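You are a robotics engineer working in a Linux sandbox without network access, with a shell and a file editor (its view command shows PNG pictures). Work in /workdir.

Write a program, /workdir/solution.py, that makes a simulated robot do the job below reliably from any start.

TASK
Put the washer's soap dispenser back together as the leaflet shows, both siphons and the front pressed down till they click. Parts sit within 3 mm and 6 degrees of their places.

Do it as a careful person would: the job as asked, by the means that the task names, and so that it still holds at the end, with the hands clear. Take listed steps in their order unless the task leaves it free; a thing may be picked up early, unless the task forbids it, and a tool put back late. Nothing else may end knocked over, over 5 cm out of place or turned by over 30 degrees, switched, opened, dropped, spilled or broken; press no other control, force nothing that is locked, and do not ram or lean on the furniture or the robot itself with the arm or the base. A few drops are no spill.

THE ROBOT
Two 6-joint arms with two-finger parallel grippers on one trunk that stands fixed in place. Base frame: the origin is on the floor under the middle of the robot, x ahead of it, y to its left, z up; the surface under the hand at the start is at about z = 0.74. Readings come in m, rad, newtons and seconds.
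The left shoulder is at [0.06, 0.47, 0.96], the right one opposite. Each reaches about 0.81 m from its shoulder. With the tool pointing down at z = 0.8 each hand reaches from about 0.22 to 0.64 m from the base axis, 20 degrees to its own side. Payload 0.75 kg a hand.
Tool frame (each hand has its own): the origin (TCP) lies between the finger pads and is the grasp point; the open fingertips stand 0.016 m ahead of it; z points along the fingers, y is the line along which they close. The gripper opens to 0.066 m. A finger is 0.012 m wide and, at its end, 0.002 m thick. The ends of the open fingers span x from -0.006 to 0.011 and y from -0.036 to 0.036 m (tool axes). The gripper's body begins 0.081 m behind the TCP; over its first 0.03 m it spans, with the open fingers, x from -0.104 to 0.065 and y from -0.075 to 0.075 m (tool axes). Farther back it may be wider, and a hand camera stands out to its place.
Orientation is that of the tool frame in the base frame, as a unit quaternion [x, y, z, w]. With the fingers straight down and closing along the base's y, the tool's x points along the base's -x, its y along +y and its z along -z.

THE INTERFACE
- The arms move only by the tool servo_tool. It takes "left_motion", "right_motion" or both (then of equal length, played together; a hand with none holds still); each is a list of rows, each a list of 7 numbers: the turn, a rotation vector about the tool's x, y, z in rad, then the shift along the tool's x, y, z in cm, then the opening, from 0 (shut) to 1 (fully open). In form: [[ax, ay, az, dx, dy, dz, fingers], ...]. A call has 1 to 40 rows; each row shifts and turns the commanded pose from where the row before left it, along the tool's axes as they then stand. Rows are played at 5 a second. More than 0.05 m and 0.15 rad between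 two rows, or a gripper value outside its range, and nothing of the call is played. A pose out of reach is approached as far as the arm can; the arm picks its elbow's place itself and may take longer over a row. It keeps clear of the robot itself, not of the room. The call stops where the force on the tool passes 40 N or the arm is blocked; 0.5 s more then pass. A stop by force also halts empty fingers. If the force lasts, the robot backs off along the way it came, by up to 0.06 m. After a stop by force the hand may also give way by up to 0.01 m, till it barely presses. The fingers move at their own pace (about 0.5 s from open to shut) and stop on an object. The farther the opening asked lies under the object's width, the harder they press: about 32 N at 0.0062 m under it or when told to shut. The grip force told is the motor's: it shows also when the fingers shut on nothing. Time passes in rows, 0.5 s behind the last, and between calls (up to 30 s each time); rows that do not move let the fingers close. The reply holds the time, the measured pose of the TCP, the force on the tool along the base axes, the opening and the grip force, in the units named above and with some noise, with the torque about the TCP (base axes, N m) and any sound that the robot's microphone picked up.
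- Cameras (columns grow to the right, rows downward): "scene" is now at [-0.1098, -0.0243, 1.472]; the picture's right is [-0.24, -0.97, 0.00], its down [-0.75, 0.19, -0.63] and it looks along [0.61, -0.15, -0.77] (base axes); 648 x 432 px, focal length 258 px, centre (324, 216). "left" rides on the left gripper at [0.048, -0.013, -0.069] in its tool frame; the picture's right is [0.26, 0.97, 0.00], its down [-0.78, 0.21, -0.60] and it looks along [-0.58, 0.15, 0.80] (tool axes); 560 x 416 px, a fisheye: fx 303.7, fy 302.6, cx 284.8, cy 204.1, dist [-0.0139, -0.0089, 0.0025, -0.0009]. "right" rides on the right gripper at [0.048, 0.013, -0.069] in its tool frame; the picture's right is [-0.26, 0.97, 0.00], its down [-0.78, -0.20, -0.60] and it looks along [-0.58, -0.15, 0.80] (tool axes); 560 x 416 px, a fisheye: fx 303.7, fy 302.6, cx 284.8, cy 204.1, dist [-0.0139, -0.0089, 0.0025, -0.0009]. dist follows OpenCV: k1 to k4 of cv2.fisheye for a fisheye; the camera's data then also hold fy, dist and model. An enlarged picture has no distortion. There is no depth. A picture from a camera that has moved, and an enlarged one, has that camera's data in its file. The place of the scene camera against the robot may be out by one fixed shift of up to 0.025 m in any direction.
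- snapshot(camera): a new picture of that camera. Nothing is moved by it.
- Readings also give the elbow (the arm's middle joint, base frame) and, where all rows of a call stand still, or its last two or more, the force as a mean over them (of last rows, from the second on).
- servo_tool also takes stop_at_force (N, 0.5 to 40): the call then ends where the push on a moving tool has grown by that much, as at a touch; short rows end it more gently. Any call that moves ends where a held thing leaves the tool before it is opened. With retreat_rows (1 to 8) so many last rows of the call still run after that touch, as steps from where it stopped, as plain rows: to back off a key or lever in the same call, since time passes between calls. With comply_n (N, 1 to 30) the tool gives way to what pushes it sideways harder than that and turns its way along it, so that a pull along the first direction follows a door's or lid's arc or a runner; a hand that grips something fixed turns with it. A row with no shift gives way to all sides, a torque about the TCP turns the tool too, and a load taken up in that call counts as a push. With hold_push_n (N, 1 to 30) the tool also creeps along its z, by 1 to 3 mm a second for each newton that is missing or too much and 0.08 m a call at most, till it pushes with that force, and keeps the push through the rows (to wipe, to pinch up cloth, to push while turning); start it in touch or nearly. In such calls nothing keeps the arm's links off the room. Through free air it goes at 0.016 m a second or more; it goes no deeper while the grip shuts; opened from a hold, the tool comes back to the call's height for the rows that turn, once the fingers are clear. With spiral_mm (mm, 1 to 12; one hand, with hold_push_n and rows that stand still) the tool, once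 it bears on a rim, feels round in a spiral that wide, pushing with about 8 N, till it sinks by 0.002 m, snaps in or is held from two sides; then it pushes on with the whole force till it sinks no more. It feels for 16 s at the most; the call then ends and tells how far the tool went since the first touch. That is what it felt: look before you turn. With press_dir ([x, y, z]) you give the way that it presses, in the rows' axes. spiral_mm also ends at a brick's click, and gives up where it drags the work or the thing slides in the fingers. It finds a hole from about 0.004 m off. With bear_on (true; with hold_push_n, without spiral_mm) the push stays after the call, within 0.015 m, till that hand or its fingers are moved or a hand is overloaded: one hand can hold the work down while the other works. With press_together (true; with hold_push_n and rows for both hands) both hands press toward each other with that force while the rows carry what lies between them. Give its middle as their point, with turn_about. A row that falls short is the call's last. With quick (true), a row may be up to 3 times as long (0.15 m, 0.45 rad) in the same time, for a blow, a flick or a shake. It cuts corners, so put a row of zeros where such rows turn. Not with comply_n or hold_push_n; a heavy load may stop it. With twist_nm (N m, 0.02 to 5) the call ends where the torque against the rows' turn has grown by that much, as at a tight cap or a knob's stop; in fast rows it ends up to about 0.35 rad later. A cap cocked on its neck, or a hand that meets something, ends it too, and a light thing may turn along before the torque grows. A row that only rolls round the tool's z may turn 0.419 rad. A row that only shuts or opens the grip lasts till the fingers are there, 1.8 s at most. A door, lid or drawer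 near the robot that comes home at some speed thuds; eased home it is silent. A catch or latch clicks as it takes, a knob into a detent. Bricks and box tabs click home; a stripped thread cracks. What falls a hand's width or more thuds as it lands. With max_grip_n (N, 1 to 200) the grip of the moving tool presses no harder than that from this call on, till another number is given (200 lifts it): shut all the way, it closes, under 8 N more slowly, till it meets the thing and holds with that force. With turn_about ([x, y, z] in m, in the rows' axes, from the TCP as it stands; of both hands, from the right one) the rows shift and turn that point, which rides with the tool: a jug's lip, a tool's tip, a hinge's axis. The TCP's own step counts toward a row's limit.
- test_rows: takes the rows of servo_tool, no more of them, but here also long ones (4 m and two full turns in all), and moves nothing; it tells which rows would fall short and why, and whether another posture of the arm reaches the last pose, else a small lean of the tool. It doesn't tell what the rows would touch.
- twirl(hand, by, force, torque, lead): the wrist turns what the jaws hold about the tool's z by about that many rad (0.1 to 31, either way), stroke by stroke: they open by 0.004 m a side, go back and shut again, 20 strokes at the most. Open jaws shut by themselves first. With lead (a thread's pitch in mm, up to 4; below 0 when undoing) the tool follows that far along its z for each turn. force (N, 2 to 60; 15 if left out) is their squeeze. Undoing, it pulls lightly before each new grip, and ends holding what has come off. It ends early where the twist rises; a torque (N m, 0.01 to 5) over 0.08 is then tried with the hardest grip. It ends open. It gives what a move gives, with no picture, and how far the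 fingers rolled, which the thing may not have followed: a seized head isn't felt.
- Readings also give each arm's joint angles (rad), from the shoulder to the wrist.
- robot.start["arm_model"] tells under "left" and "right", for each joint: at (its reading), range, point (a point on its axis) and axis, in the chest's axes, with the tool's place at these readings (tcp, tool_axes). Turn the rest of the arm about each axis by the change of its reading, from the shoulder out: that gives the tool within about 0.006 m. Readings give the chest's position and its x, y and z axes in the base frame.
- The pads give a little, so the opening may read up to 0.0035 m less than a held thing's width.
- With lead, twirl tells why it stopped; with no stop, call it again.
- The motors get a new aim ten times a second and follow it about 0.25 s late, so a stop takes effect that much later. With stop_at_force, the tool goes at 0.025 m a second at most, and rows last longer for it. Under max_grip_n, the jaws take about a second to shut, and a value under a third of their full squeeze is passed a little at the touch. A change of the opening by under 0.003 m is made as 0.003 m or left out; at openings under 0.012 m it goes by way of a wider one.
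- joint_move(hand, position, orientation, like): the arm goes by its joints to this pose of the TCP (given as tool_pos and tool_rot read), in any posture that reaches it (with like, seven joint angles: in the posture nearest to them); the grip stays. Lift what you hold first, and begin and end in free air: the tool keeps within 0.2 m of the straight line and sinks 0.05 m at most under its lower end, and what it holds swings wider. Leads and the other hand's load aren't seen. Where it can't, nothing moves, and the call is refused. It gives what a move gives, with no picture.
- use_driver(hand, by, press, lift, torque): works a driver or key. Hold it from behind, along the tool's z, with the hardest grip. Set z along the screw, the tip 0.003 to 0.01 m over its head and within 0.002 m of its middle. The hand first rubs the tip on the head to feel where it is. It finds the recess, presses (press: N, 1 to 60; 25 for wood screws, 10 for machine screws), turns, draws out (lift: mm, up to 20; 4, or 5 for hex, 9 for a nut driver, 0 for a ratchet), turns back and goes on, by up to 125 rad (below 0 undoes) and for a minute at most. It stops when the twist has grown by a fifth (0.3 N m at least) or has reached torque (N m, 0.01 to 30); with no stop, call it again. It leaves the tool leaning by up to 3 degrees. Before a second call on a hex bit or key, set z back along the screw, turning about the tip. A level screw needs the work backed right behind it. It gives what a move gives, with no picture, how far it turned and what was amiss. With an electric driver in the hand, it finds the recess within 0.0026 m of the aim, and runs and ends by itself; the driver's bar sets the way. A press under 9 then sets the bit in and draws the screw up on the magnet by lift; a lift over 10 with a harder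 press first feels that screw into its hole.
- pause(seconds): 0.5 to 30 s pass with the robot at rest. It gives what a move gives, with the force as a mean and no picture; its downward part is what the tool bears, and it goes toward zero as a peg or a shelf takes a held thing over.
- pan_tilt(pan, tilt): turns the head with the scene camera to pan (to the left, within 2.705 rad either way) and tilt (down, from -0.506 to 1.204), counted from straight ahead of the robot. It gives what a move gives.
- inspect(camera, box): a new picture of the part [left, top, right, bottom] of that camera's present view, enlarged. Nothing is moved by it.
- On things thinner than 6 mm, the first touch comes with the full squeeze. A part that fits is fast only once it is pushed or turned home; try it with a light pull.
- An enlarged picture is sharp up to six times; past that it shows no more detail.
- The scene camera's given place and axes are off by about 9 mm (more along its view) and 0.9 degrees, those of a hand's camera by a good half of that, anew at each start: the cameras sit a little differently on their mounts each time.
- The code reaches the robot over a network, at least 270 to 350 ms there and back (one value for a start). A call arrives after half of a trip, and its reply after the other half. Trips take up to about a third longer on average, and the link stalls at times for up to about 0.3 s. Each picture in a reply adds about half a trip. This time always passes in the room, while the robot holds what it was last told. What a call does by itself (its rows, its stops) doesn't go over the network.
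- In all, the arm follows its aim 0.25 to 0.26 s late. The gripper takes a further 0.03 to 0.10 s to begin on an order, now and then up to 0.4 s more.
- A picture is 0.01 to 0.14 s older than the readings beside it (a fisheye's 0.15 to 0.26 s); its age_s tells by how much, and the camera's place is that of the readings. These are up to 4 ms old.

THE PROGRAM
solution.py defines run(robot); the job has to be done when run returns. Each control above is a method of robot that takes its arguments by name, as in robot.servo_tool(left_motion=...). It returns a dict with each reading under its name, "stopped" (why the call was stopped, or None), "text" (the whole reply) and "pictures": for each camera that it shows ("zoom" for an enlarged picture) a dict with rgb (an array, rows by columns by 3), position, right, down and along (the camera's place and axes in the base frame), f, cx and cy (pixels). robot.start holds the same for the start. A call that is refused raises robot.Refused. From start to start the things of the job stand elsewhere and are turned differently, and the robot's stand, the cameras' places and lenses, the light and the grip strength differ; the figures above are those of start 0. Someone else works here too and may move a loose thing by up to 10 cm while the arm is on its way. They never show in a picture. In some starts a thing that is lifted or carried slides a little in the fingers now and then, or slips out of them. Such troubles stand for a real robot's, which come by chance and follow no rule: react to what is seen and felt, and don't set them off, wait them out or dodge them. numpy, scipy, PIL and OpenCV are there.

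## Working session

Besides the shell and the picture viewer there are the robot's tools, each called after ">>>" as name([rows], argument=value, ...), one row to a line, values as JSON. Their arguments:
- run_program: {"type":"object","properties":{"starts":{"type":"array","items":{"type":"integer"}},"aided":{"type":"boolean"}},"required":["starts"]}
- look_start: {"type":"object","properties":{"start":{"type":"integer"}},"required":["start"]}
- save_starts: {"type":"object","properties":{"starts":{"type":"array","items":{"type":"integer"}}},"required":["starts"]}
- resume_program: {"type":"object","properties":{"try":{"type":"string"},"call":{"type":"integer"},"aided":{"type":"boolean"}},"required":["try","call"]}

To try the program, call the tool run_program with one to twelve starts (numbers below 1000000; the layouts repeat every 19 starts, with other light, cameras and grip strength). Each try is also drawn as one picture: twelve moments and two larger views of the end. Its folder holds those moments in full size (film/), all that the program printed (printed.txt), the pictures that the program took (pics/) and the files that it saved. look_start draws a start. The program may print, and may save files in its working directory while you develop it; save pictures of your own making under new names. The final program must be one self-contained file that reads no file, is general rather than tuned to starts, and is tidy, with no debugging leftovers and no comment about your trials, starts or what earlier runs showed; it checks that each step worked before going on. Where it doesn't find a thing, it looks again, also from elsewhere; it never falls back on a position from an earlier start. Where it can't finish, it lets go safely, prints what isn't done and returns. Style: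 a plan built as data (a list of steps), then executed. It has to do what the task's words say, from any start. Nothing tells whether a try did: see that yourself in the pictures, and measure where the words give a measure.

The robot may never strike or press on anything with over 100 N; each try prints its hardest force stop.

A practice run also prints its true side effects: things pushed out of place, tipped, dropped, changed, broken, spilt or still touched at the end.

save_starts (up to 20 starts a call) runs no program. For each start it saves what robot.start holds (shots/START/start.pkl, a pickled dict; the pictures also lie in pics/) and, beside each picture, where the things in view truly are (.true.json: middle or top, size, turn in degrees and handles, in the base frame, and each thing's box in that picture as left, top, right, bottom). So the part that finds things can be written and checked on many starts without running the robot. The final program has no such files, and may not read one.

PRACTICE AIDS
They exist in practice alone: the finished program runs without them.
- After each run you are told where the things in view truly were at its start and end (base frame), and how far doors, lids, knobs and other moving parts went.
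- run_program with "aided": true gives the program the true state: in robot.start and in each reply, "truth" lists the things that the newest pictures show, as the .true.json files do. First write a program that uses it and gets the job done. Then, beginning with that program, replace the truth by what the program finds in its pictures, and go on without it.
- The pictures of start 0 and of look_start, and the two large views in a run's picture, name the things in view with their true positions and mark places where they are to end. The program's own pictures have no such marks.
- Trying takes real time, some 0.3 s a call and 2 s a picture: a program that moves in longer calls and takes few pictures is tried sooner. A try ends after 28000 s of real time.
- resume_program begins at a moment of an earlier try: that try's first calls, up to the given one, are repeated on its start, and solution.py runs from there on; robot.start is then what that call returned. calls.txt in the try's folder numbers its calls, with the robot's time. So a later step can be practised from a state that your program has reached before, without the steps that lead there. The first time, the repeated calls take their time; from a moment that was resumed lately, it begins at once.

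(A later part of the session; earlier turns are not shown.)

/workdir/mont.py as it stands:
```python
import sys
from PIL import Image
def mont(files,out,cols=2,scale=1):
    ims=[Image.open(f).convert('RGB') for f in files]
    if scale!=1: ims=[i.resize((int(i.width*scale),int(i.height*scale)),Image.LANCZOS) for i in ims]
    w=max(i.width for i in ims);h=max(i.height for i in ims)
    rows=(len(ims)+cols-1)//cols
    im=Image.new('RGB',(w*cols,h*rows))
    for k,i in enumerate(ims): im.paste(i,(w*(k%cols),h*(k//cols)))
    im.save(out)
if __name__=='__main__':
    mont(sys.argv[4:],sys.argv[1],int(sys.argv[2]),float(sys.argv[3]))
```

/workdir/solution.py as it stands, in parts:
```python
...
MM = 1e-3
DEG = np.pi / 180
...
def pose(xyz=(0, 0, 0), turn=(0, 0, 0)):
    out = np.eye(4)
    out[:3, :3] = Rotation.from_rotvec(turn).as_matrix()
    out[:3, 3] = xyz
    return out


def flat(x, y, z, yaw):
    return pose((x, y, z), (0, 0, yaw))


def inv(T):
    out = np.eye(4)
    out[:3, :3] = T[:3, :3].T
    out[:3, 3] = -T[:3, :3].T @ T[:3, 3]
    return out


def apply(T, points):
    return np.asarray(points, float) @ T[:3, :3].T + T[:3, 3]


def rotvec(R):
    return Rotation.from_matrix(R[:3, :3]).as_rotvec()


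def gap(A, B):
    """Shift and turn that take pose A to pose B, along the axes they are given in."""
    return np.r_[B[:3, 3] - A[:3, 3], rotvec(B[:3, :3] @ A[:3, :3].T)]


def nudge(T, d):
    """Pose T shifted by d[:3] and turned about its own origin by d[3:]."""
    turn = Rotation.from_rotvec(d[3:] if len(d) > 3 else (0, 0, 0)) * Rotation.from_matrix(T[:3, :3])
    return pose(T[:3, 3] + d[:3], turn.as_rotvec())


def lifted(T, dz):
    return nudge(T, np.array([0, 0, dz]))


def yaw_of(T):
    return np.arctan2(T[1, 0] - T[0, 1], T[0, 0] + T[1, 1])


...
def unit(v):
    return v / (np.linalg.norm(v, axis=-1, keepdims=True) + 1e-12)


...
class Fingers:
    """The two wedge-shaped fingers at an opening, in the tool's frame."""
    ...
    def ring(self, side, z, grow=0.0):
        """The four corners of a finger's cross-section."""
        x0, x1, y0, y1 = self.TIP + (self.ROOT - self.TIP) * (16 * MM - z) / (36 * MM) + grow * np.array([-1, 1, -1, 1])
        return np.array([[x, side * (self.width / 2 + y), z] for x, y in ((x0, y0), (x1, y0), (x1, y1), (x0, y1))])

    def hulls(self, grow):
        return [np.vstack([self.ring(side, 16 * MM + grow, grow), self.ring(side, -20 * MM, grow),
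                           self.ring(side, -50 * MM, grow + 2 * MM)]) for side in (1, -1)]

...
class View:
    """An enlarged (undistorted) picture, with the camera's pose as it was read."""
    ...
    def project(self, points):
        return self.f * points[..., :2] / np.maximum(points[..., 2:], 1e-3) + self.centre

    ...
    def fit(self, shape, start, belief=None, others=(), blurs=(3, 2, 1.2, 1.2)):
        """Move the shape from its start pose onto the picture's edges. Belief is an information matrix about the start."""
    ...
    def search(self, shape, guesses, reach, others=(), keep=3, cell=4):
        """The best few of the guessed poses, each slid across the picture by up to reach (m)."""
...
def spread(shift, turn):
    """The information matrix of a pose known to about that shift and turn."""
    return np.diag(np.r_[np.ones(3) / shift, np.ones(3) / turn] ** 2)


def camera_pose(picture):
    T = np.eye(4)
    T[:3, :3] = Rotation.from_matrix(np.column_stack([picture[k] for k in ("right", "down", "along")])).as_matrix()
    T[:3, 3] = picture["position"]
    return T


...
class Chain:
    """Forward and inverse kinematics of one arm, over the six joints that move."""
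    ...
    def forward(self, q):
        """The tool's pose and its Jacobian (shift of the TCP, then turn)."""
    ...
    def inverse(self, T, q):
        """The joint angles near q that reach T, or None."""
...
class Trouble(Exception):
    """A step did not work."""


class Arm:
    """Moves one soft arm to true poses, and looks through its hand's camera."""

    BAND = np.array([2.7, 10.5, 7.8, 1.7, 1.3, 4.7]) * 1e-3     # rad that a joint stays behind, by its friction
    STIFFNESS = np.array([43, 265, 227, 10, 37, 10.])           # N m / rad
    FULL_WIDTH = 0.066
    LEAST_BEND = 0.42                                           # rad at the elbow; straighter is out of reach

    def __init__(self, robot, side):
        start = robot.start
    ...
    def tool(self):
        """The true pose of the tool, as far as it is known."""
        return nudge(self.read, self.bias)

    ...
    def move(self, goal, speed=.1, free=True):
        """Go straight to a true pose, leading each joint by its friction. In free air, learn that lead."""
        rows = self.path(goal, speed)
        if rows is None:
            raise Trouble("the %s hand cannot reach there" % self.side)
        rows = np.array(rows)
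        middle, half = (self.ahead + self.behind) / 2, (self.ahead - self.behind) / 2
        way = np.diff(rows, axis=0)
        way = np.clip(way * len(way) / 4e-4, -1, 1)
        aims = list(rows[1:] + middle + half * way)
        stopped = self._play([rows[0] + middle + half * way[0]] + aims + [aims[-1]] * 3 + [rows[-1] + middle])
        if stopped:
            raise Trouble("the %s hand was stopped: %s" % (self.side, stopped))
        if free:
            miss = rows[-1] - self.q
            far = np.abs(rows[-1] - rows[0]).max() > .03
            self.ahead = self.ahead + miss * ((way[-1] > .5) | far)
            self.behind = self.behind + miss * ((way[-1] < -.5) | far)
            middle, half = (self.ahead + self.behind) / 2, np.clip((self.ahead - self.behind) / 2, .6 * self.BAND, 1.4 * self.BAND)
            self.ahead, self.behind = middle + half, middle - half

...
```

View /tmp/a.png

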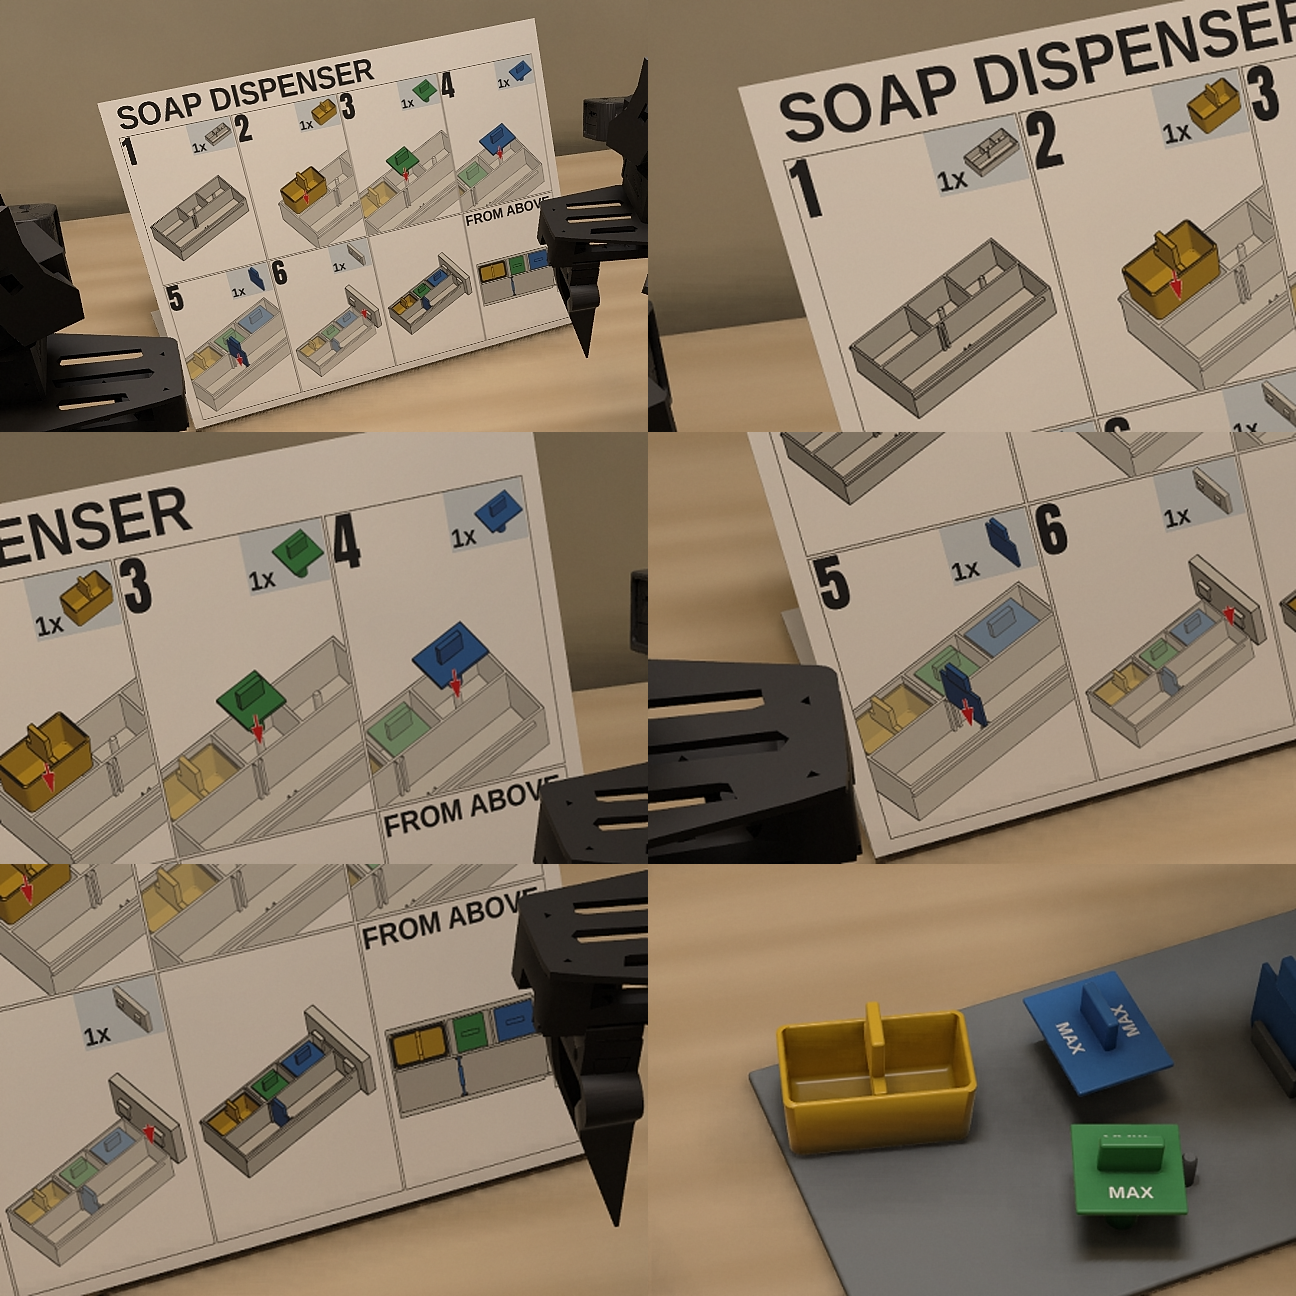

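```bash
cd /workdir; cat runs/004_start0/solution.py | tail -45; head -12 runs/004_start0/calls.txt | cut -c1-200; python3 - <<'E'
import pickle
L=pickle.load(open('runs/004_start0/log.pkl','rb'))
for l in L[:4]+L[24:30]: print(l['tag'],l['cam'],l.get('box'),{k:v for k,v in l['pic'].items() if k in('f','cx','cy','age_s')},l['pic']['rgb'].shape)
print(L[0]['read'].keys())
d=pickle.load(open('shots/0/start.pkl','rb')); print(d['arm_model']['right']); print({k:v for k,v in d['pictures']['right'].items() if k!='rgb'})
E
python3 mont.py /tmp/a.png 4 0.62 $(for i in 1 2 3 4 5 6 7 8 9 10 11 12 13 14 15 16; do echo shots/$i/pics/000_scene.png; done)
```

```text
        pm,Rm=pose(r,h)
        print(h,'cmd',p.round(4),'err mm',((pm-p)*1e3).round(1),'deg',np.degrees(Ro.from_matrix(Rm@R.T).as_rotvec()).round(2),r['stopped'],r[h+'_contact_force'],r[h+'_joint angles'],r['time'],[k for k in r if 'reach' in k])
        last.update(r)
        return r
    def proj(c,P):
        d=np.array(P)-c['position']; x,y,z=d@c['right'],d@c['down'],d@c['along']
        if c.get('model')=='fisheye':
            rr=np.hypot(x,y); th=np.arctan2(rr,z)
            return c['cx']+c['f']*th*x/rr, c['cy']+c['f']*th*y/rr
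        return c['cx']+c['f']*x/z,c['cy']+c['f']*y/z
    def cam(h):
        c=dict(s['pictures'][h]); p0,R0=pose(s,h); p,R=pose(last,h)
        c['position']=p+R@R0.T@(c['position']-p0)
        for k in('right','down','along'): c[k]=R@R0.T@c[k]
        return c
    def shot(h,P,half,tag,c=None):
        c=c or cam(h); u,v=proj(c,P)
        H,W=s['pictures'][h]['rgb'].shape[:2]
        hx=half*(1.5 if h=='scene' else 1)
        u=np.clip(u,hx,W-hx); v=np.clip(v,half,H-half)
        r=robot.inspect(camera=h,box=[int(u-hx),int(v-half),int(u+hx),int(v+half)])
        log.append(dict(tag=tag,cam=h,pic=r['pictures']['zoom'],read={k:v for k,v in last.items() if k!='pictures'}))
    T=np.array([.447,.073,.77])
    for yaw,pitch,off in[(0,0,[-.04,.02,.16]),(-45,0,[-.05,.05,.13]),(-90,0,[0,.07,.13]),(-135,0,[0.03,.06,.13]),(-180,0,[0.03,.02,.16]),(-90,25,[0,.02,.15]),(-20,0,[-.11,.0,.08]),(40,0,[-.12,-.02,.12])]:
        go('left',T+off,down(yaw,pitch))
        shot('left',T,170,'tray')
        shot('left',T+[-.06,-.017,0],90,'tray')
        shot('left',T+[.06,.017,0],90,'tray')
    go('left',[.3,.35,1.0],down(0))
    parts=dict(insert=[0.448, -0.154, 0.778],green=[0.364, -0.247, 0.774],blue=[0.442, -0.257, 0.774],divider=[0.429, -0.348, 0.778],front=[0.439, -0.422, 0.786])
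    for yaw,pitch,p in[(0,0,[.37,-.2,.88]),(0,0,[.36,-.38,.89]),(-60,0,[.40,-.3,.88]),(-90,0,[.42,-.16,.87]),(-90,-25,[.40,-.08,.86]),(30,-20,[.30,-.3,.86]),(90,0,[.42,-.3,.89]),(90,0,[.42,-.50,.89])]:
        go('right',np.array(cmd['right'][0])*[1,1,0]+[0,0,.92],cmd['right'][1])
        go('right',[p[0],p[1],.92],down(yaw,pitch))
        go('right',p,down(yaw,pitch))
        c=cam('right')
        for n,P in parts.items():
            u,v=proj(c,P); d=np.linalg.norm(P-c['position'])
            if 60<u<500 and 30<v<330 and d<.3:
                shot('right',P,min(200,303*(.1 if n=='front' else .06)/d),n)
    go('right',[.3,-.4,1.05],down(0))
    c=robot.snapshot(camera='scene')['pictures']['scene']
    log.append(dict(tag='all',cam='scene',pic=c))
    shot('scene',T,48,'tray',c)
    for n,P in parts.items(): shot('scene',P,36,n,c)
    pickle.dump(log,open('log.pkl','wb'))
1 2.5 s servo_tool
2 2.8 s inspect
3 3.2 s inspect
4 3.7 s inspect
5 6.5 s servo_tool
6 6.8 s inspect
7 7.2 s inspect
8 7.7 s inspect
9 10.5 s servo_tool
10 10.8 s inspect
11 11.2 s inspect
12 11.7 s inspect
tray left None {'f': 341.0, 'cx': 361.0, 'cy': 356.0, 'age_s': 0.256} (560, 560, 3)
tray left None {'f': 694.1, 'cx': 411.1, 'cy': 615.6, 'age_s': 0.24} (560, 560, 3)
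tray left None {'f': 852.7, 'cx': 384.0, 'cy': 349.9, 'age_s': 0.234} (560, 560, 3)
tray left None {'f': 359.6, 'cx': 323.8, 'cy': 335.0, 'age_s': 0.242} (560, 560, 3)
insert right None {'f': 841.2, 'cx': -11.9, 'cy': 372.4, 'age_s': 0.199} (560, 560, 3)
green right None {'f': 623.6, 'cx': 514.8, 'cy': 588.8, 'age_s': 0.203} (560, 560, 3)
blue right None {'f': 946.7, 'cx': 467.4, 'cy': 302.2, 'age_s': 0.197} (560, 560, 3)
divider right None {'f': 814.5, 'cx': 808.3, 'cy': 250.5, 'age_s': 0.215} (560, 560, 3)
green right None {'f': 282.3, 'cx': -45.6, 'cy': 605.2, 'age_s': 0.217} (560, 560, 3)
blue right None {'f': 675.0, 'cx': -237.2, 'cy': 448.8, 'age_s': 0.211} (560, 560, 3)
dict_keys(['stopped', 'text', 'time', 'left_tool_pos', 'left_tool_rot', 'left_contact_force', 'left_mean force', 'left_torque', 'left_width', 'left_grasp_force', 'left_joint angles', 'left_elbow', 'right_tool_pos', 'right_tool_rot', 'right_contact_force', 'right_mean force', 'right_torque', 'right_width', 'right_grasp_force', 'right_joint angles', 'right_elbow', "left joints allow a turn about the tool's z of", 'chest position', 'chest axes', 'head pan, tilt'])
{'at': [0.44209, 0.19042, 0.0, 1.58773, 0.0007, 1.38457, 0.43668], 'range': [[-3.05433, 3.05433], [-1.81514, 1.22173], [0.0, 0.0], [0.03491, 3.10669], [-3.05433, 3.05433], [-1.8326, 2.19911], [-3.05433, 3.05433]], 'point': [[0.06, -0.47, -0.0481], [0.06, -0.47, 0.0], [0.06, -0.47, 0.0], [0.1642, -0.4207, 0.2833], [0.3411, -0.337, 0.2421], [0.4295, -0.2951, 0.2215], [0.4275, -0.296, 0.1168]], 'axis': [[0.0, 0.0, 1.0], [-0.4278, 0.9039, 0.0], [0.0, 0.0, 0.0], [-0.4278, 0.9039, 0.0], [0.8845, 0.4187, -0.2059], [-0.4277, 0.9039, 0.0006], [-0.0193, -0.0084, -0.9998]], 'slides': [False, False, False, False, False, False, False], 'tcp': [0.4258, -0.2968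, 0.0218], 'tool_axes': [[-0.9998, -0.0043, 0.0185], [-0.0045, 1.0, -0.0084], [-0.0185, -0.0084, -0.9998]]}
{'position': array([ 0.3796, -0.2841,  1.0518]), 'right': array([ 0.2509,  0.9679, -0.0134]), 'down': array([ 0.7875, -0.196 ,  0.5842]), 'along': array([ 0.5629, -0.1572, -0.8115]), 'f': 303.7, 'cx': 284.8, 'cy': 204.1, 'fy': 302.6, 'dist': array([-0.0139, -0.0089,  0.0025, -0.0009]), 'model': 'fisheye', 'age_s': 0.197}
```

View /tmp/a.png

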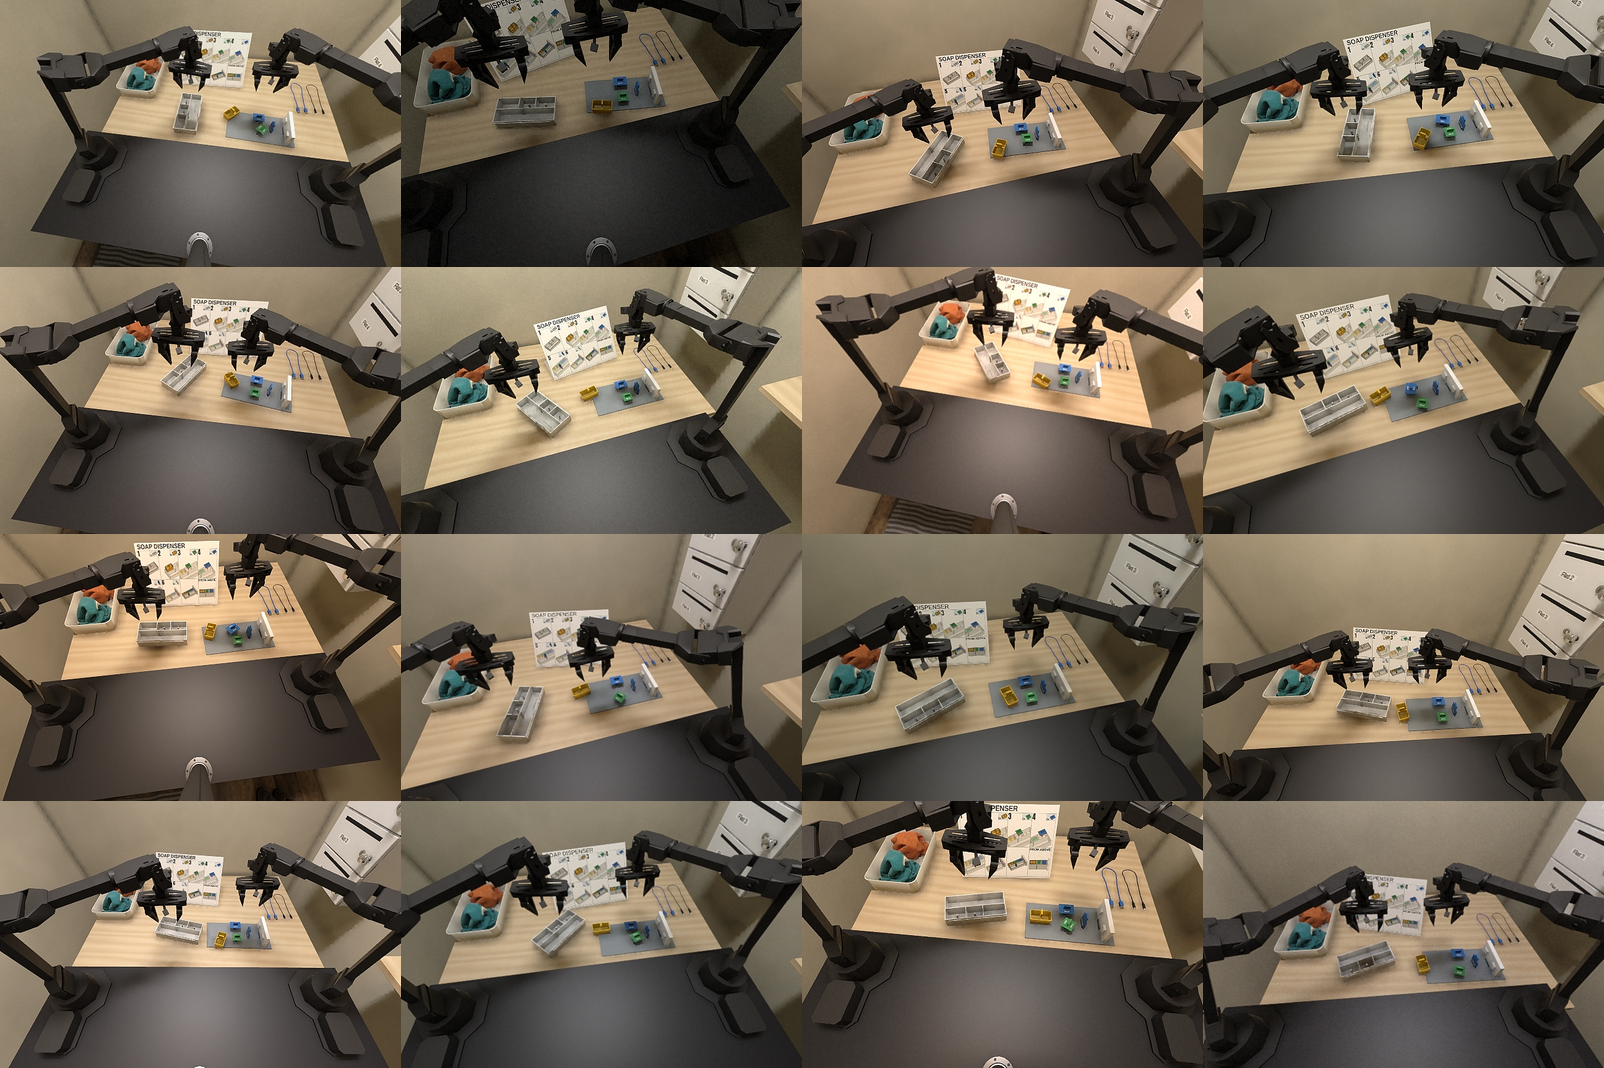

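```bash
cd /workdir; cat > dev/p5_arm.py <<'E'


# ---------------------------------------------------------------- cameras and arms

class Trouble(Exception):
    """A step did not work."""


def enlarge(robot, name, camera, points, widest=np.inf):
    """An enlarged picture of the points from the camera at that pose, at most widest (rad) to each side."""
    lens, seen = robot.start["pictures"][name], apply(inv(camera), points)
    size = np.array(lens["rgb"].shape[1::-1])
    if lens.get("model") == "fisheye":
        off_axis = unit(seen[:, :2]) * np.arctan2(np.hypot(*seen[:, :2].T), seen[:, 2])[:, None]
        aspect = np.ones(2)
    else:
        off_axis, aspect = seen[:, :2] / seen[:, 2:], size / size[1]
    pixels = np.clip(lens["f"] * off_axis + [lens["cx"], lens["cy"]], 0, size)
    half = np.clip((np.ptp(pixels, axis=0) / 2 / aspect).max(), size[1] / 12, min(widest * lens["f"], size[1] / 2)) * aspect
    middle = np.clip((pixels.min(0) + pixels.max(0)) / 2, half, size - half)
    return robot.inspect(camera=name, box=np.r_[middle - half, middle + half].astype(int).tolist())


class Head:
    """The scene camera, turned to the table."""

    def __init__(self, robot):
        self.robot, self.shift = robot, np.zeros(3)
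        robot.pan_tilt(pan=-.1, tilt=.95)
        self.camera = camera_pose(robot.snapshot(camera="scene")["pictures"]["scene"])

    def look(self, points):
        view = View(enlarge(self.robot, "scene", nudge(self.camera, self.shift), points)["pictures"]["zoom"])
        view.camera = nudge(view.camera, self.shift)
        return view


class Arm:
    """Moves one soft arm to true poses, and looks through its hand's camera."""

    BAND = np.array([2.5, 9.5, 7, 1.6, 1.2, 4.2]) * 1e-3        # rad that a joint stays behind, by its friction
    STIFFNESS = np.array([43, 265, 227, 10, 37, 10.])           # N m / rad
    FULL_WIDTH = 0.066
    LEAST_BEND = 0.34                                           # rad at the elbow; straighter is out of reach

    def __init__(self, robot, side):
        start = robot.start
        self.robot, self.side = robot, side
        self.chain = Chain(start["arm_model"][side], pose(start["chest position"], rotvec(np.transpose(start["chest axes"]))))
        self.clicks = 0
        self._note(start)
        self._forget_lead()
        self.opening = min(1., self.width / self.FULL_WIDTH)
        self.bias = np.zeros(6)
        self.eye = inv(self.read) @ camera_pose(start["pictures"][side])

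    @property
    def tool(self):
        """The true pose of the tool, as far as it is known."""
        return nudge(self.read, self.bias)

    def _note(self, reply):
        """Take the readings over: the joint angles, refined by the finer reading of the tool's pose."""
        self.width, self.force = reply[self.side + "_width"], np.array(reply[self.side + "_contact_force"])
        read = pose(reply[self.side + "_tool_pos"], Rotation.from_quat(reply[self.side + "_tool_rot"]).as_rotvec())
        q = np.array(reply[self.side + "_joint angles"])[self.chain.used]
        T, J = self.chain.forward(q)
        weighted = J.T * np.repeat([10, .25], 3)
        self.q = q + np.linalg.solve(weighted @ J + np.eye(6), weighted @ gap(T, read))
        self.read = self.chain.forward(self.q)[0]

    def _forget_lead(self):
        self.aim, self.sag, self.way = self.read, np.zeros(6), np.zeros(6)

    def joints(self, T, near=None, margin=0.0):
        """The joint angles for a true pose, or None where it is out of reach or within the margin (rad) of that."""
        q = self.chain.inverse(nudge(T, -self.bias), self.q if near is None else near)
        low, high = self.chain.limits.T
        if q is None or q[2] < self.LEAST_BEND + margin or min((q - low).min(), (high - q).min()) < .03 + margin:
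            return None
        return q

    def path(self, goal, speed=.12, q=None, margin=0.0):
        """Joint angles row by row along an eased straight line, turning whichever way the wrist allows; or None."""
        first = self.q if q is None else q
        start = nudge(self.chain.forward(first)[0], self.bias)
        swing, shift = yaw_of(goal @ inv(start)), goal[:3, 3] - start[:3, 3]
        for yaw in (swing, swing - 2 * np.pi * np.sign(swing)):
            lean = rotvec(flat(0, 0, 0, -yaw) @ goal @ inv(start))
            count = int(7.5 * max(np.linalg.norm(shift), (abs(yaw) + np.linalg.norm(lean)) / 4) / speed) + 2
            rows = [first]
            for t in np.arange(1, count + 1) / count:
                s = t * t * (3 - 2 * t)
                T = nudge(nudge(start, np.r_[s * shift, s * lean]), np.r_[0, 0, 0, 0, 0, s * yaw])
                rows.append(self.joints(T, rows[-1], margin * (t == 1)))
                if rows[-1] is None:
                    break
            else:
                return rows
        return None

    def _play(self, poses):
        """Command the tool through the poses, one a row or more, and let it come to rest."""
        rows = []
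        for goal in poses:
            d = gap(self.aim, goal)
            parts = int(max(np.linalg.norm(d[:3]) / .045, np.linalg.norm(d[3:]) / .14)) + 1
            for _ in range(parts):
                shift, turn = d.reshape(2, 3) @ self.aim[:3, :3] / parts
                rows.append([*turn, *(100 * shift), self.opening])
                self.aim = nudge(self.aim, d / parts)
        rows += [[0] * 6 + [self.opening]] * 2
        for at in range(0, len(rows), 40):
            reply = self.robot.servo_tool(**{self.side + "_motion": np.array(rows[at:at + 40]).tolist()})
            self._note(reply)
            self.clicks += "click" in reply["text"].lower()
            if reply["stopped"]:
                self._forget_lead()
                raise Trouble("the %s hand was stopped: %s" % (self.side, reply["stopped"]))

    def _follow(self, rows, least, free=True):
        """Go through joint angles, leading each joint by its friction and sag. In free air, learn the sag."""
        poses = []
        for before, q in zip(rows, rows[1:]):
            self.way = np.where(np.abs(q - before) * len(rows) > least, np.sign(q - before), self.way)
            poses.append(self.chain.forward(q + self.sag + self.BAND * self.way)[0])
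        self._play(poses)
        if free:
            self.sag = self.sag + rows[-1] - self.q

    def move(self, goal, speed=.12, free=True):
        rows = self.path(goal, speed)
        if rows is None:
            raise Trouble("the %s hand cannot reach there" % self.side)
        self._follow(rows, .3 * self.BAND, free)

    def settle(self, goal, speed=.12):
        """Move to a pose, and correct what the soft joints leave over."""
        for _ in range(4):
            self.move(goal, speed)
            miss = gap(self.tool, goal)
            if np.linalg.norm(miss[:3]) < 1.5 * MM and np.linalg.norm(miss[3:]) < .5 * DEG:
                return

    def trim(self, goal, point):
        """Bring a point (tool frame) right over where the goal has it, by the two wrist joints with the least friction."""
        for _ in range(5):
            miss = (apply(goal, point) - apply(self.tool, point))[:2]
            if np.linalg.norm(miss) < .2 * MM:
                return
            J = self.chain.forward(self.q)[1]
            lever = (J[:3] + np.cross(J[3:].T, self.tool[:3, :3] @ point).T)[:2, 3:5]
            step = np.zeros(6)
            step[3:5] = np.linalg.solve(lever.T @ lever + 1e-3 * np.eye(2), lever.T @ miss)
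            self._follow([self.q, self.q + step], .5 * self.BAND)

    def press(self, newtons, point):
        """Push straight down on a point (base frame), by the joint torques that this takes; 0 lets up."""
        wrench = np.r_[0, 0, -1, np.cross(point - self.tool[:3, 3], [0, 0, -1])]
        give = self.chain.forward(self.q)[1].T @ wrench / self.STIFFNESS
        self.way = np.clip(newtons * give / self.BAND, -1, 1)
        start, goal = self.aim, self.chain.forward(self.q + self.sag + self.BAND * self.way + newtons * give)[0]
        d = gap(start, goal)
        count = int(np.linalg.norm(d[:3]) / (3 * MM)) + 1
        self._play([nudge(start, d * (k + 1) / count) for k in range(count)])

    def grip(self, width):
        self.opening = width / self.FULL_WIDTH
        self._play([self.aim] * 2)

    def look(self, points, widest=.6):
        """A picture of the points, with the fingers marked as hidden."""
        reply = enlarge(self.robot, self.side, self.tool @ self.eye, points, widest)
        self._note(reply)
        view = View(reply["pictures"]["zoom"])
        view.camera = self.tool @ self.eye
        for hull in Fingers(self.width).hulls(1.2 * MM):
            outline = cv2.convexHull(np.rint(view.project(apply(inv(self.eye), hull))).astype(np.int32))
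            cv2.fillConvexPoly(view.hidden, outline, 1)
        return view

    def find_fingers(self):
        """Measure where the camera sits against the fingertips."""
        fingers = Fingers(self.width)
        tips = np.vstack([fingers.ring(side, z, 22 * MM) for side in (1, -1) for z in (16 * MM, 0)])
        view = View(enlarge(self.robot, self.side, self.eye, tips, .62)["pictures"]["zoom"])
        guesses = [inv(self.eye) @ pose((0, 0, z)) for z in np.arange(-12, 13, 4) * MM]
        fits = [view.fit(fingers, T, spread(5 * MM, .3 * DEG), blurs=(4, 3, 2, 1.2)) for T in view.search(fingers, guesses, 16 * MM, keep=4)]
        best = max(fits, key=lambda fit: fit.merit)
        if best.quality > .55:
            self.eye = inv(best.T)
        return best.quality > .55
E
cat > /tmp/body.py <<'E'

import pickle
def down(p,yaw,pitch=0): return flat(*p,yaw*DEG)@np.diag([-1.,1,-1,1])@pose(turn=(0,pitch*DEG,0))
np.set_printoptions(precision=2,suppress=True,linewidth=170)
def run(robot):
    L,R=Arm(robot,'left'),Arm(robot,'right')
    L.move(down([.42,.33,1.02],0)); R.move(down([.42,-.38,1.02],0))
    H=Head(robot); out=[]
    def box(x0,x1,y0,y1): return np.array(list(itertools.product((x0,x1),(y0,y1),(.74,.80))))
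    for b in (box(.22,.6,-.12,.36),box(.22,.58,-.56,.02)):
        r=enlarge(robot,'scene',H.camera,b); out.append(r['pictures']['zoom'])
    pickle.dump(out,open('survey.pkl','wb'))
    if abs(robot.start['head pan, tilt'][0]+.244)>.002: return
    e=R.eye; print(R.find_fingers(),gap(e,R.eye)*1e3)
    rng=np.random.default_rng(0); P=np.array([0,0,.05]); log=open('log.txt','w')
    def rep(tag,T):
        d=gap(T,R.tool); print(tag,(apply(R.tool,P)-apply(T,P))*1e3,d[3:]/DEG,R.sag*1e3,R.way,file=log)
    for base in(down([.38,0.05,.92],90,-25),down([.38,-.3,.92],0)):
        for k in range(3): R.move(base); rep('base',base)
        for i in range(5):
            T=nudge(base,np.r_[rng.normal(size=3)*.0015,rng.normal(size=3)*.005])
            R.settle(T); rep('s',T); R.trim(T,P); rep('   t',T)
        R._note(robot.pause(seconds=5)); rep('pause',T)
        for dz in(-.01,-.005,-.005,-.02):
            T=lifted(R.tool,dz); R.move(T,.03); rep('dz',T); R.trim(T,P); rep('   t',T)
    log.close()
E
cat dev/p[1-5]*.py /tmp/body.py > solution.py; python3 -c "import solution"
```

```text
(no output)
```

>>> run_program(starts=[0,2,6,7,10,14])

```text
start 0: the program ran to its end; ended at 213 s after 127 calls; force stops 0; side effects: none; picture: runs/008_start0/film.png
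truly, at the start (base frame, m): soap dispenser middle [0.447, 0.073, 0.765], turned -164.0 degrees; soap divider middle [0.429, -0.348, 0.778], turned -82.0 degrees; prewash insert middle [0.448, -0.154, 0.778], turned -97.0 degrees; bleach siphon middle [0.364, -0.247, 0.774], turned 76.0 degrees; softener siphon middle [0.442, -0.257, 0.774], turned -172.0 degrees; dispenser front middle [0.439, -0.422, 0.786], turned -82.0 degrees; draining board middle [0.421, -0.291, 0.752], turned -82.0 degrees; network plug middle [0.566, -0.538, 0.746], turned 90.0 degrees; dispenser leaflet middle [0.767, -0.15, 0.873], turned -81.0 degrees; network plug middle [0.566, -0.582, 0.746], turned 90.0 degrees; bottom letter boxes door middle [0.547, -0.706, 1.07], turned to 0.0 degrees (shut 0.0, open 105.0); power plug middle [0.568, -0.638, 0.745], turned 90.0 degrees
truly, at the end (base frame, m): soap dispenser middle [0.447, 0.073, 0.765], turned -164.0 degrees; soap divider middle [0.429, -0.348, 0.778], turned -82.0 degrees; prewash insert middle [0.448, -0.154, 0.778], turned -97.0 degrees; bleach siphon middle [0.364, -0.247, 0.774], turned 76.0 degrees; softener siphon middle [0.442, -0.257, 0.774], turned -172.0 degrees; dispenser front middle [0.439, -0.422, 0.786], turned -82.0 degrees; draining board middle [0.421, -0.291, 0.752], turned -82.0 degrees; teal t-shirt middle [0.63, 0.433, 0.781], its own corners (two of the hem, then the upper outer ends) [[0.694, 0.433, 0.746], [0.633, 0.43, 0.746], [0.595, 0.527, 0.746], [0.68, 0.352, 0.746]], the middle of its top edge [0.555, 0.462, 0.751], 18% lying open; network plug middle [0.566, -0.538, 0.746], turned 90.0 degrees; network plug middle [0.566, -0.582, 0.746], turned 90.0 degrees; washing tub middle [0.715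, 0.44, 0.777], turned 0.0 degrees; dispenser leaflet middle [0.767, -0.15, 0.873], turned -81.0 degrees; power plug middle [0.568, -0.638, 0.745], turned 90.0 degrees; blue network lead middle [0.698, -0.56, 0.743]
truly, parts that move: bottom letter boxes door turns from 0 (shut) to 105 (open) degrees: 0 at the start, 0 to 0 on the way, 0 at the end; third letter boxes door turns from 0 (shut) to 105 (open) degrees: 0 at the start, 0 to 0 on the way, 0 at the end
True [-2.85 -2.33  6.39  0.1   1.7  -1.02]

start 2: the program ran to its end; ended at 13 s after 6 calls; force stops 0; side effects: none; picture: runs/008_start2/film.png
truly, at the start (base frame, m): soap dispenser middle [0.378, 0.171, 0.765], turned -103.0 degrees; soap divider middle [0.366, -0.328, 0.778], turned -100.0 degrees; prewash insert middle [0.314, -0.148, 0.778], turned -109.0 degrees; bleach siphon middle [0.335, -0.249, 0.774], turned -100.0 degrees; softener siphon middle [0.422, -0.263, 0.774], turned -100.0 degrees; dispenser front middle [0.353, -0.401, 0.786], turned -100.0 degrees; draining board middle [0.376, -0.271, 0.752], turned -100.0 degrees
truly, at the end (base frame, m): soap dispenser middle [0.378, 0.171, 0.765], turned -103.0 degrees; soap divider middle [0.366, -0.328, 0.778], turned -100.0 degrees; prewash insert middle [0.314, -0.148, 0.778], turned -109.0 degrees; bleach siphon middle [0.335, -0.249, 0.774], turned -100.0 degrees; softener siphon middle [0.422, -0.263, 0.774], turned -100.0 degrees; dispenser front middle [0.353, -0.401, 0.786], turned -100.0 degrees; bottom letter boxes door middle [0.497, -0.656, 1.07], turned to 0.0 degrees (shut 0.0, open 105.0); draining board middle [0.376, -0.271, 0.752], turned -100.0 degrees; network plug middle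 [0.516, -0.488, 0.746], turned 90.0 degrees; teal t-shirt middle [0.58, 0.483, 0.781], its own corners (two of the hem, then the upper outer ends) [[0.644, 0.483, 0.746], [0.583, 0.48, 0.746], [0.545, 0.577, 0.746], [0.63, 0.402, 0.746]], the middle of its top edge [0.505, 0.512, 0.751], 18% lying open; network plug middle [0.516, -0.532, 0.746], turned 90.0 degrees; third letter boxes door middle [0.497, -0.656, 1.21], turned to 0.0 degrees (shut 0.0, open 105.0); power plug middle [0.518, -0.588, 0.745], turned 90.0 degrees; blue network lead middle [0.648, -0.51, 0.743]; power plug middle [0.518, -0.632, 0.745], turned 90.0 degrees; washing tub middle [0.665, 0.49, 0.777], turned 0.0 degrees
truly, parts that move: bottom letter boxes door turns from 0 (shut) to 105 (open) degrees: 0 at the start, 0 to 0 on the way, 0 at the end; third letter boxes door turns from 0 (shut) to 105 (open) degrees: 0 at the start, 0 to 0 on the way, 0 at the end

start 6: the program ran to its end; ended at 10 s after 6 calls; force stops 0; side effects: none; picture: runs/008_start6/film.png
truly, at the start (base frame, m): soap dispenser middle [0.428, 0.089, 0.765], turned -145.0 degrees; soap divider middle [0.439, -0.399, 0.778], turned -89.0 degrees; prewash insert middle [0.477, -0.149, 0.777], turned -79.0 degrees; bleach siphon middle [0.394, -0.327, 0.774], turned -89.0 degrees; softener siphon middle [0.482, -0.326, 0.774], turned -89.0 degrees; dispenser front middle [0.44, -0.474, 0.786], turned -89.0 degrees; draining board middle [0.438, -0.341, 0.752], turned -89.0 degrees; network plug middle [0.566, -0.538, 0.746], turned 90.0 degrees; bottom letter boxes door middle [0.547, -0.706, 1.07], turned to 0.0 degrees (shut 0.0, open 105.0); network plug middle [0.566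, -0.582, 0.746], turned 90.0 degrees; dispenser leaflet middle [0.786, -0.173, 0.873], turned -77.0 degrees; third letter boxes door middle [0.547, -0.706, 1.21], turned to 0.0 degrees (shut 0.0, open 105.0)
truly, at the end (base frame, m): soap dispenser middle [0.428, 0.089, 0.765], turned -145.0 degrees; soap divider middle [0.439, -0.399, 0.778], turned -89.0 degrees; prewash insert middle [0.477, -0.149, 0.777], turned -79.0 degrees; bleach siphon middle [0.394, -0.327, 0.774], turned -89.0 degrees; softener siphon middle [0.482, -0.326, 0.774], turned -89.0 degrees; dispenser front middle [0.44, -0.474, 0.786], turned -89.0 degrees; draining board middle [0.438, -0.341, 0.752], turned -89.0 degrees; teal t-shirt middle [0.63, 0.433, 0.781], its own corners (two of the hem, then the upper outer ends) [[0.694, 0.433, 0.746], [0.633, 0.43, 0.746], [0.595, 0.527, 0.746], [0.68, 0.352, 0.746]], the middle of its top edge [0.555, 0.462, 0.751], 18% lying open; network plug middle [0.566, -0.538, 0.746], turned 90.0 degrees; bottom letter boxes door middle [0.547, -0.706, 1.07], turned to 0.0 degrees (shut 0.0, open 105.0); network plug middle [0.566, -0.582, 0.746], turned 90.0 degrees; third letter boxes door middle [0.547, -0.706, 1.21], turned to 0.0 degrees (shut 0.0, open 105.0); power plug middle [0.568, -0.638, 0.745], turned 90.0 degrees; washing tub middle [0.715, 0.44, 0.777], turned 0.0 degrees; blue network lead middle [0.698, -0.56, 0.743]; power plug middle [0.568, -0.682, 0.745], turned 90.0 degrees
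truly, parts that move: bottom letter boxes door turns from 0 (shut) to 105 (open) degrees: 0 at the start, 0 to 0 on the way, 0 at the end; third letter boxes door turns from 0 (shut) to 105 (open) degrees: 0 at the start, 0 to 0 on the way, 0 at the end

start 7: the program ran to its end; ended at 12 s after 6 calls; force stops 0; side effects: none; picture: runs/008_start7/film.png
truly, at the start (base frame, m): soap dispenser middle [0.457, 0.192, 0.765], turned -145.0 degrees; soap divider middle [0.432, -0.289, 0.778], turned -91.0 degrees; prewash insert middle [0.375, -0.098, 0.778], turned -117.0 degrees; bleach siphon middle [0.39, -0.215, 0.774], turned -91.0 degrees; softener siphon middle [0.478, -0.217, 0.774], turned -91.0 degrees; dispenser front middle [0.431, -0.364, 0.786], turned -91.0 degrees; draining board middle [0.434, -0.231, 0.752], turned -91.0 degrees
truly, at the end (base frame, m): soap dispenser middle [0.457, 0.192, 0.765], turned -145.0 degrees; soap divider middle [0.432, -0.289, 0.778], turned -91.0 degrees; prewash insert middle [0.375, -0.098, 0.778], turned -117.0 degrees; bleach siphon middle [0.39, -0.215, 0.774], turned -91.0 degrees; softener siphon middle [0.478, -0.217, 0.774], turned -91.0 degrees; dispenser front middle [0.431, -0.364, 0.786], turned -91.0 degrees; bottom letter boxes door middle [0.547, -0.606, 1.07], turned to 0.0 degrees (shut 0.0, open 105.0); draining board middle [0.434, -0.231, 0.752], turned -91.0 degrees; network plug middle [0.566, -0.438, 0.746], turned 90.0 degrees; third letter boxes door middle [0.547, -0.606, 1.21], turned to 0.0 degrees (shut 0.0, open 105.0); network plug middle [0.566, -0.482, 0.746], turned 90.0 degrees; power plug middle [0.568, -0.538, 0.745], turned 90.0 degrees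; power plug middle [0.568, -0.582, 0.745], turned 90.0 degrees; teal t-shirt middle [0.63, 0.533, 0.781], its own corners (two of the hem, then the upper outer ends) [[0.694, 0.533, 0.746], [0.633, 0.53, 0.746], [0.595, 0.627, 0.746], [0.68, 0.452, 0.746]], the middle of its top edge [0.555, 0.562, 0.751], 18% lying open; blue network lead middle [0.698, -0.46, 0.743]; second letter boxes door middle [0.547, -0.606, 1.35], turned to 0.0 degrees (shut 0.0, open 105.0)
truly, parts that move: bottom letter boxes door turns from 0 (shut) to 105 (open) degrees: 0 at the start, 0 to 0 on the way, 0 at the end; third letter boxes door turns from 0 (shut) to 105 (open) degrees: 0 at the start, 0 to 0 on the way, 0 at the end; second letter boxes door turns from 0 (shut) to 105 (open) degrees: 0 at the start, 0 to 0 on the way, 0 at the end

start 10: the program ran to its end; ended at 11 s after 6 calls; force stops 0; side effects: none; picture: runs/008_start10/film.png
truly, at the start (base frame, m): soap dispenser middle [0.413, 0.225, 0.765], turned -17.0 degrees; soap divider middle [0.426, -0.3, 0.778], turned -90.0 degrees; prewash insert middle [0.457, -0.043, 0.776], turned 98.0 degrees; bleach siphon middle [0.368, -0.21, 0.774], turned -141.0 degrees; softener siphon middle [0.47, -0.227, 0.774], turned -90.0 degrees; dispenser front middle [0.426, -0.375, 0.786], turned -90.0 degrees; draining board middle [0.426, -0.242, 0.752], turned -90.0 degrees
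truly, at the end (base frame, m): soap dispenser middle [0.413, 0.225, 0.765], turned -17.0 degrees; soap divider middle [0.426, -0.3, 0.778], turned -90.0 degrees; prewash insert middle [0.457, -0.043, 0.776], turned 98.0 degrees; bleach siphon middle [0.368, -0.21, 0.774], turned -141.0 degrees; softener siphon middle [0.47, -0.227, 0.774], turned -90.0 degrees; dispenser front middle [0.426, -0.375, 0.786], turned -90.0 degrees; bottom letter boxes door middle [0.547, -0.606, 1.07], turned to 0.0 degrees (shut 0.0, open 105.0); draining board middle [0.426, -0.242, 0.752], turned -90.0 degrees; network plug middle [0.566, -0.438, 0.746], turned 90.0 degrees; third letter boxes door middle [0.547, -0.606, 1.21], turned to 0.0 degrees (shut 0.0, open 105.0); network plug middle [0.566, -0.482, 0.746], turned 90.0 degrees; power plug middle [0.568, -0.538, 0.745], turned 90.0 degrees; power plug middle [0.568, -0.582, 0.745], turned 90.0 degrees; teal t-shirt middle [0.629, 0.533, 0.781], its own corners (two of the hem, then the upper outer ends) [[0.694, 0.533, 0.746], [0.633, 0.531, 0.746], [0.595, 0.627, 0.746], [0.68, 0.452, 0.746]], the middle of its top edge [0.554, 0.562, 0.751], 18% lying open; blue network lead middle [0.698, -0.46, 0.743]; black power lead middle [0.698, -0.56, 0.742]
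truly, parts that move: bottom letter boxes door turns from 0 (shut) to 105 (open) degrees: 0 at the start, 0 to 0 on the way, 0 at the end; third letter boxes door turns from 0 (shut) to 105 (open) degrees: 0 at the start, 0 to 0 on the way, 0 at the end; second letter boxes door turns from 0 (shut) to 105 (open) degrees: 0 at the start, 0 to 0 on the way, 0 at the end

start 14: the program ran to its end; ended at 12 s after 6 calls; force stops 0; side effects: none; picture: runs/008_start14/film.png
truly, at the start (base frame, m): soap dispenser middle [0.407, 0.13, 0.765], turned -46.0 degrees; soap divider middle [0.345, -0.298, 0.778], turned -90.0 degrees; prewash insert middle [0.398, -0.075, 0.778], turned 90.0 degrees; bleach siphon middle [0.318, -0.237, 0.774], turned -73.0 degrees; softener siphon middle [0.389, -0.225, 0.774], turned -90.0 degrees; dispenser front middle [0.345, -0.372, 0.786], turned -90.0 degrees; draining board middle [0.345, -0.24, 0.752], turned -90.0 degrees; network plug middle [0.466, -0.438, 0.746], turned 90.0 degrees; dispenser leaflet middle [0.683, -0.046, 0.873], turned -85.0 degrees; network plug middle [0.466, -0.482, 0.746], turned 90.0 degrees; bottom letter boxes door middle [0.447, -0.606, 1.07], turned to 0.0 degrees (shut 0.0, open 105.0); blue network lead middle [0.598, -0.46, 0.743]; power plug middle [0.468, -0.538, 0.745], turned 90.0 degrees
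truly, at the end (base frame, m): soap dispenser middle [0.407, 0.13, 0.765], turned -46.0 degrees; soap divider middle [0.345, -0.298, 0.778], turned -90.0 degrees; prewash insert middle [0.398, -0.075, 0.778], turned 90.0 degrees; bleach siphon middle [0.318, -0.237, 0.774], turned -73.0 degrees; softener siphon middle [0.389, -0.225, 0.774], turned -90.0 degrees; dispenser front middle [0.345, -0.372, 0.786], turned -90.0 degrees; bottom letter boxes door middle [0.447, -0.606, 1.07], turned to 0.0 degrees (shut 0.0, open 105.0); network plug middle [0.466, -0.438, 0.746], turned 90.0 degrees; network plug middle [0.466, -0.482, 0.746], turned 90.0 degrees; third letter boxes door middle [0.447, -0.606, 1.21], turned to 0.0 degrees (shut 0.0, open 105.0); draining board middle [0.345, -0.24, 0.752], turned -90.0 degrees; power plug middle [0.468, -0.538, 0.745], turned 90.0 degrees; teal t-shirt middle [0.53, 0.533, 0.781], its own corners (two of the hem, then the upper outer ends) [[0.594, 0.533, 0.746], [0.533, 0.53, 0.746], [0.495, 0.627, 0.746], [0.58, 0.452, 0.746]], the middle of its top edge [0.455, 0.562, 0.751], 18% lying open; blue network lead middle [0.598, -0.46, 0.743]; power plug middle [0.468, -0.582, 0.745], turned 90.0 degrees; black power lead middle [0.598, -0.56, 0.742]
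truly, parts that move: bottom letter boxes door turns from 0 (shut) to 105 (open) degrees: 0 at the start, 0 to 0 on the way, 0 at the end; third letter boxes door turns from 0 (shut) to 105 (open) degrees: 0 at the start, 0 to 0 on the way, 0 at the end
```

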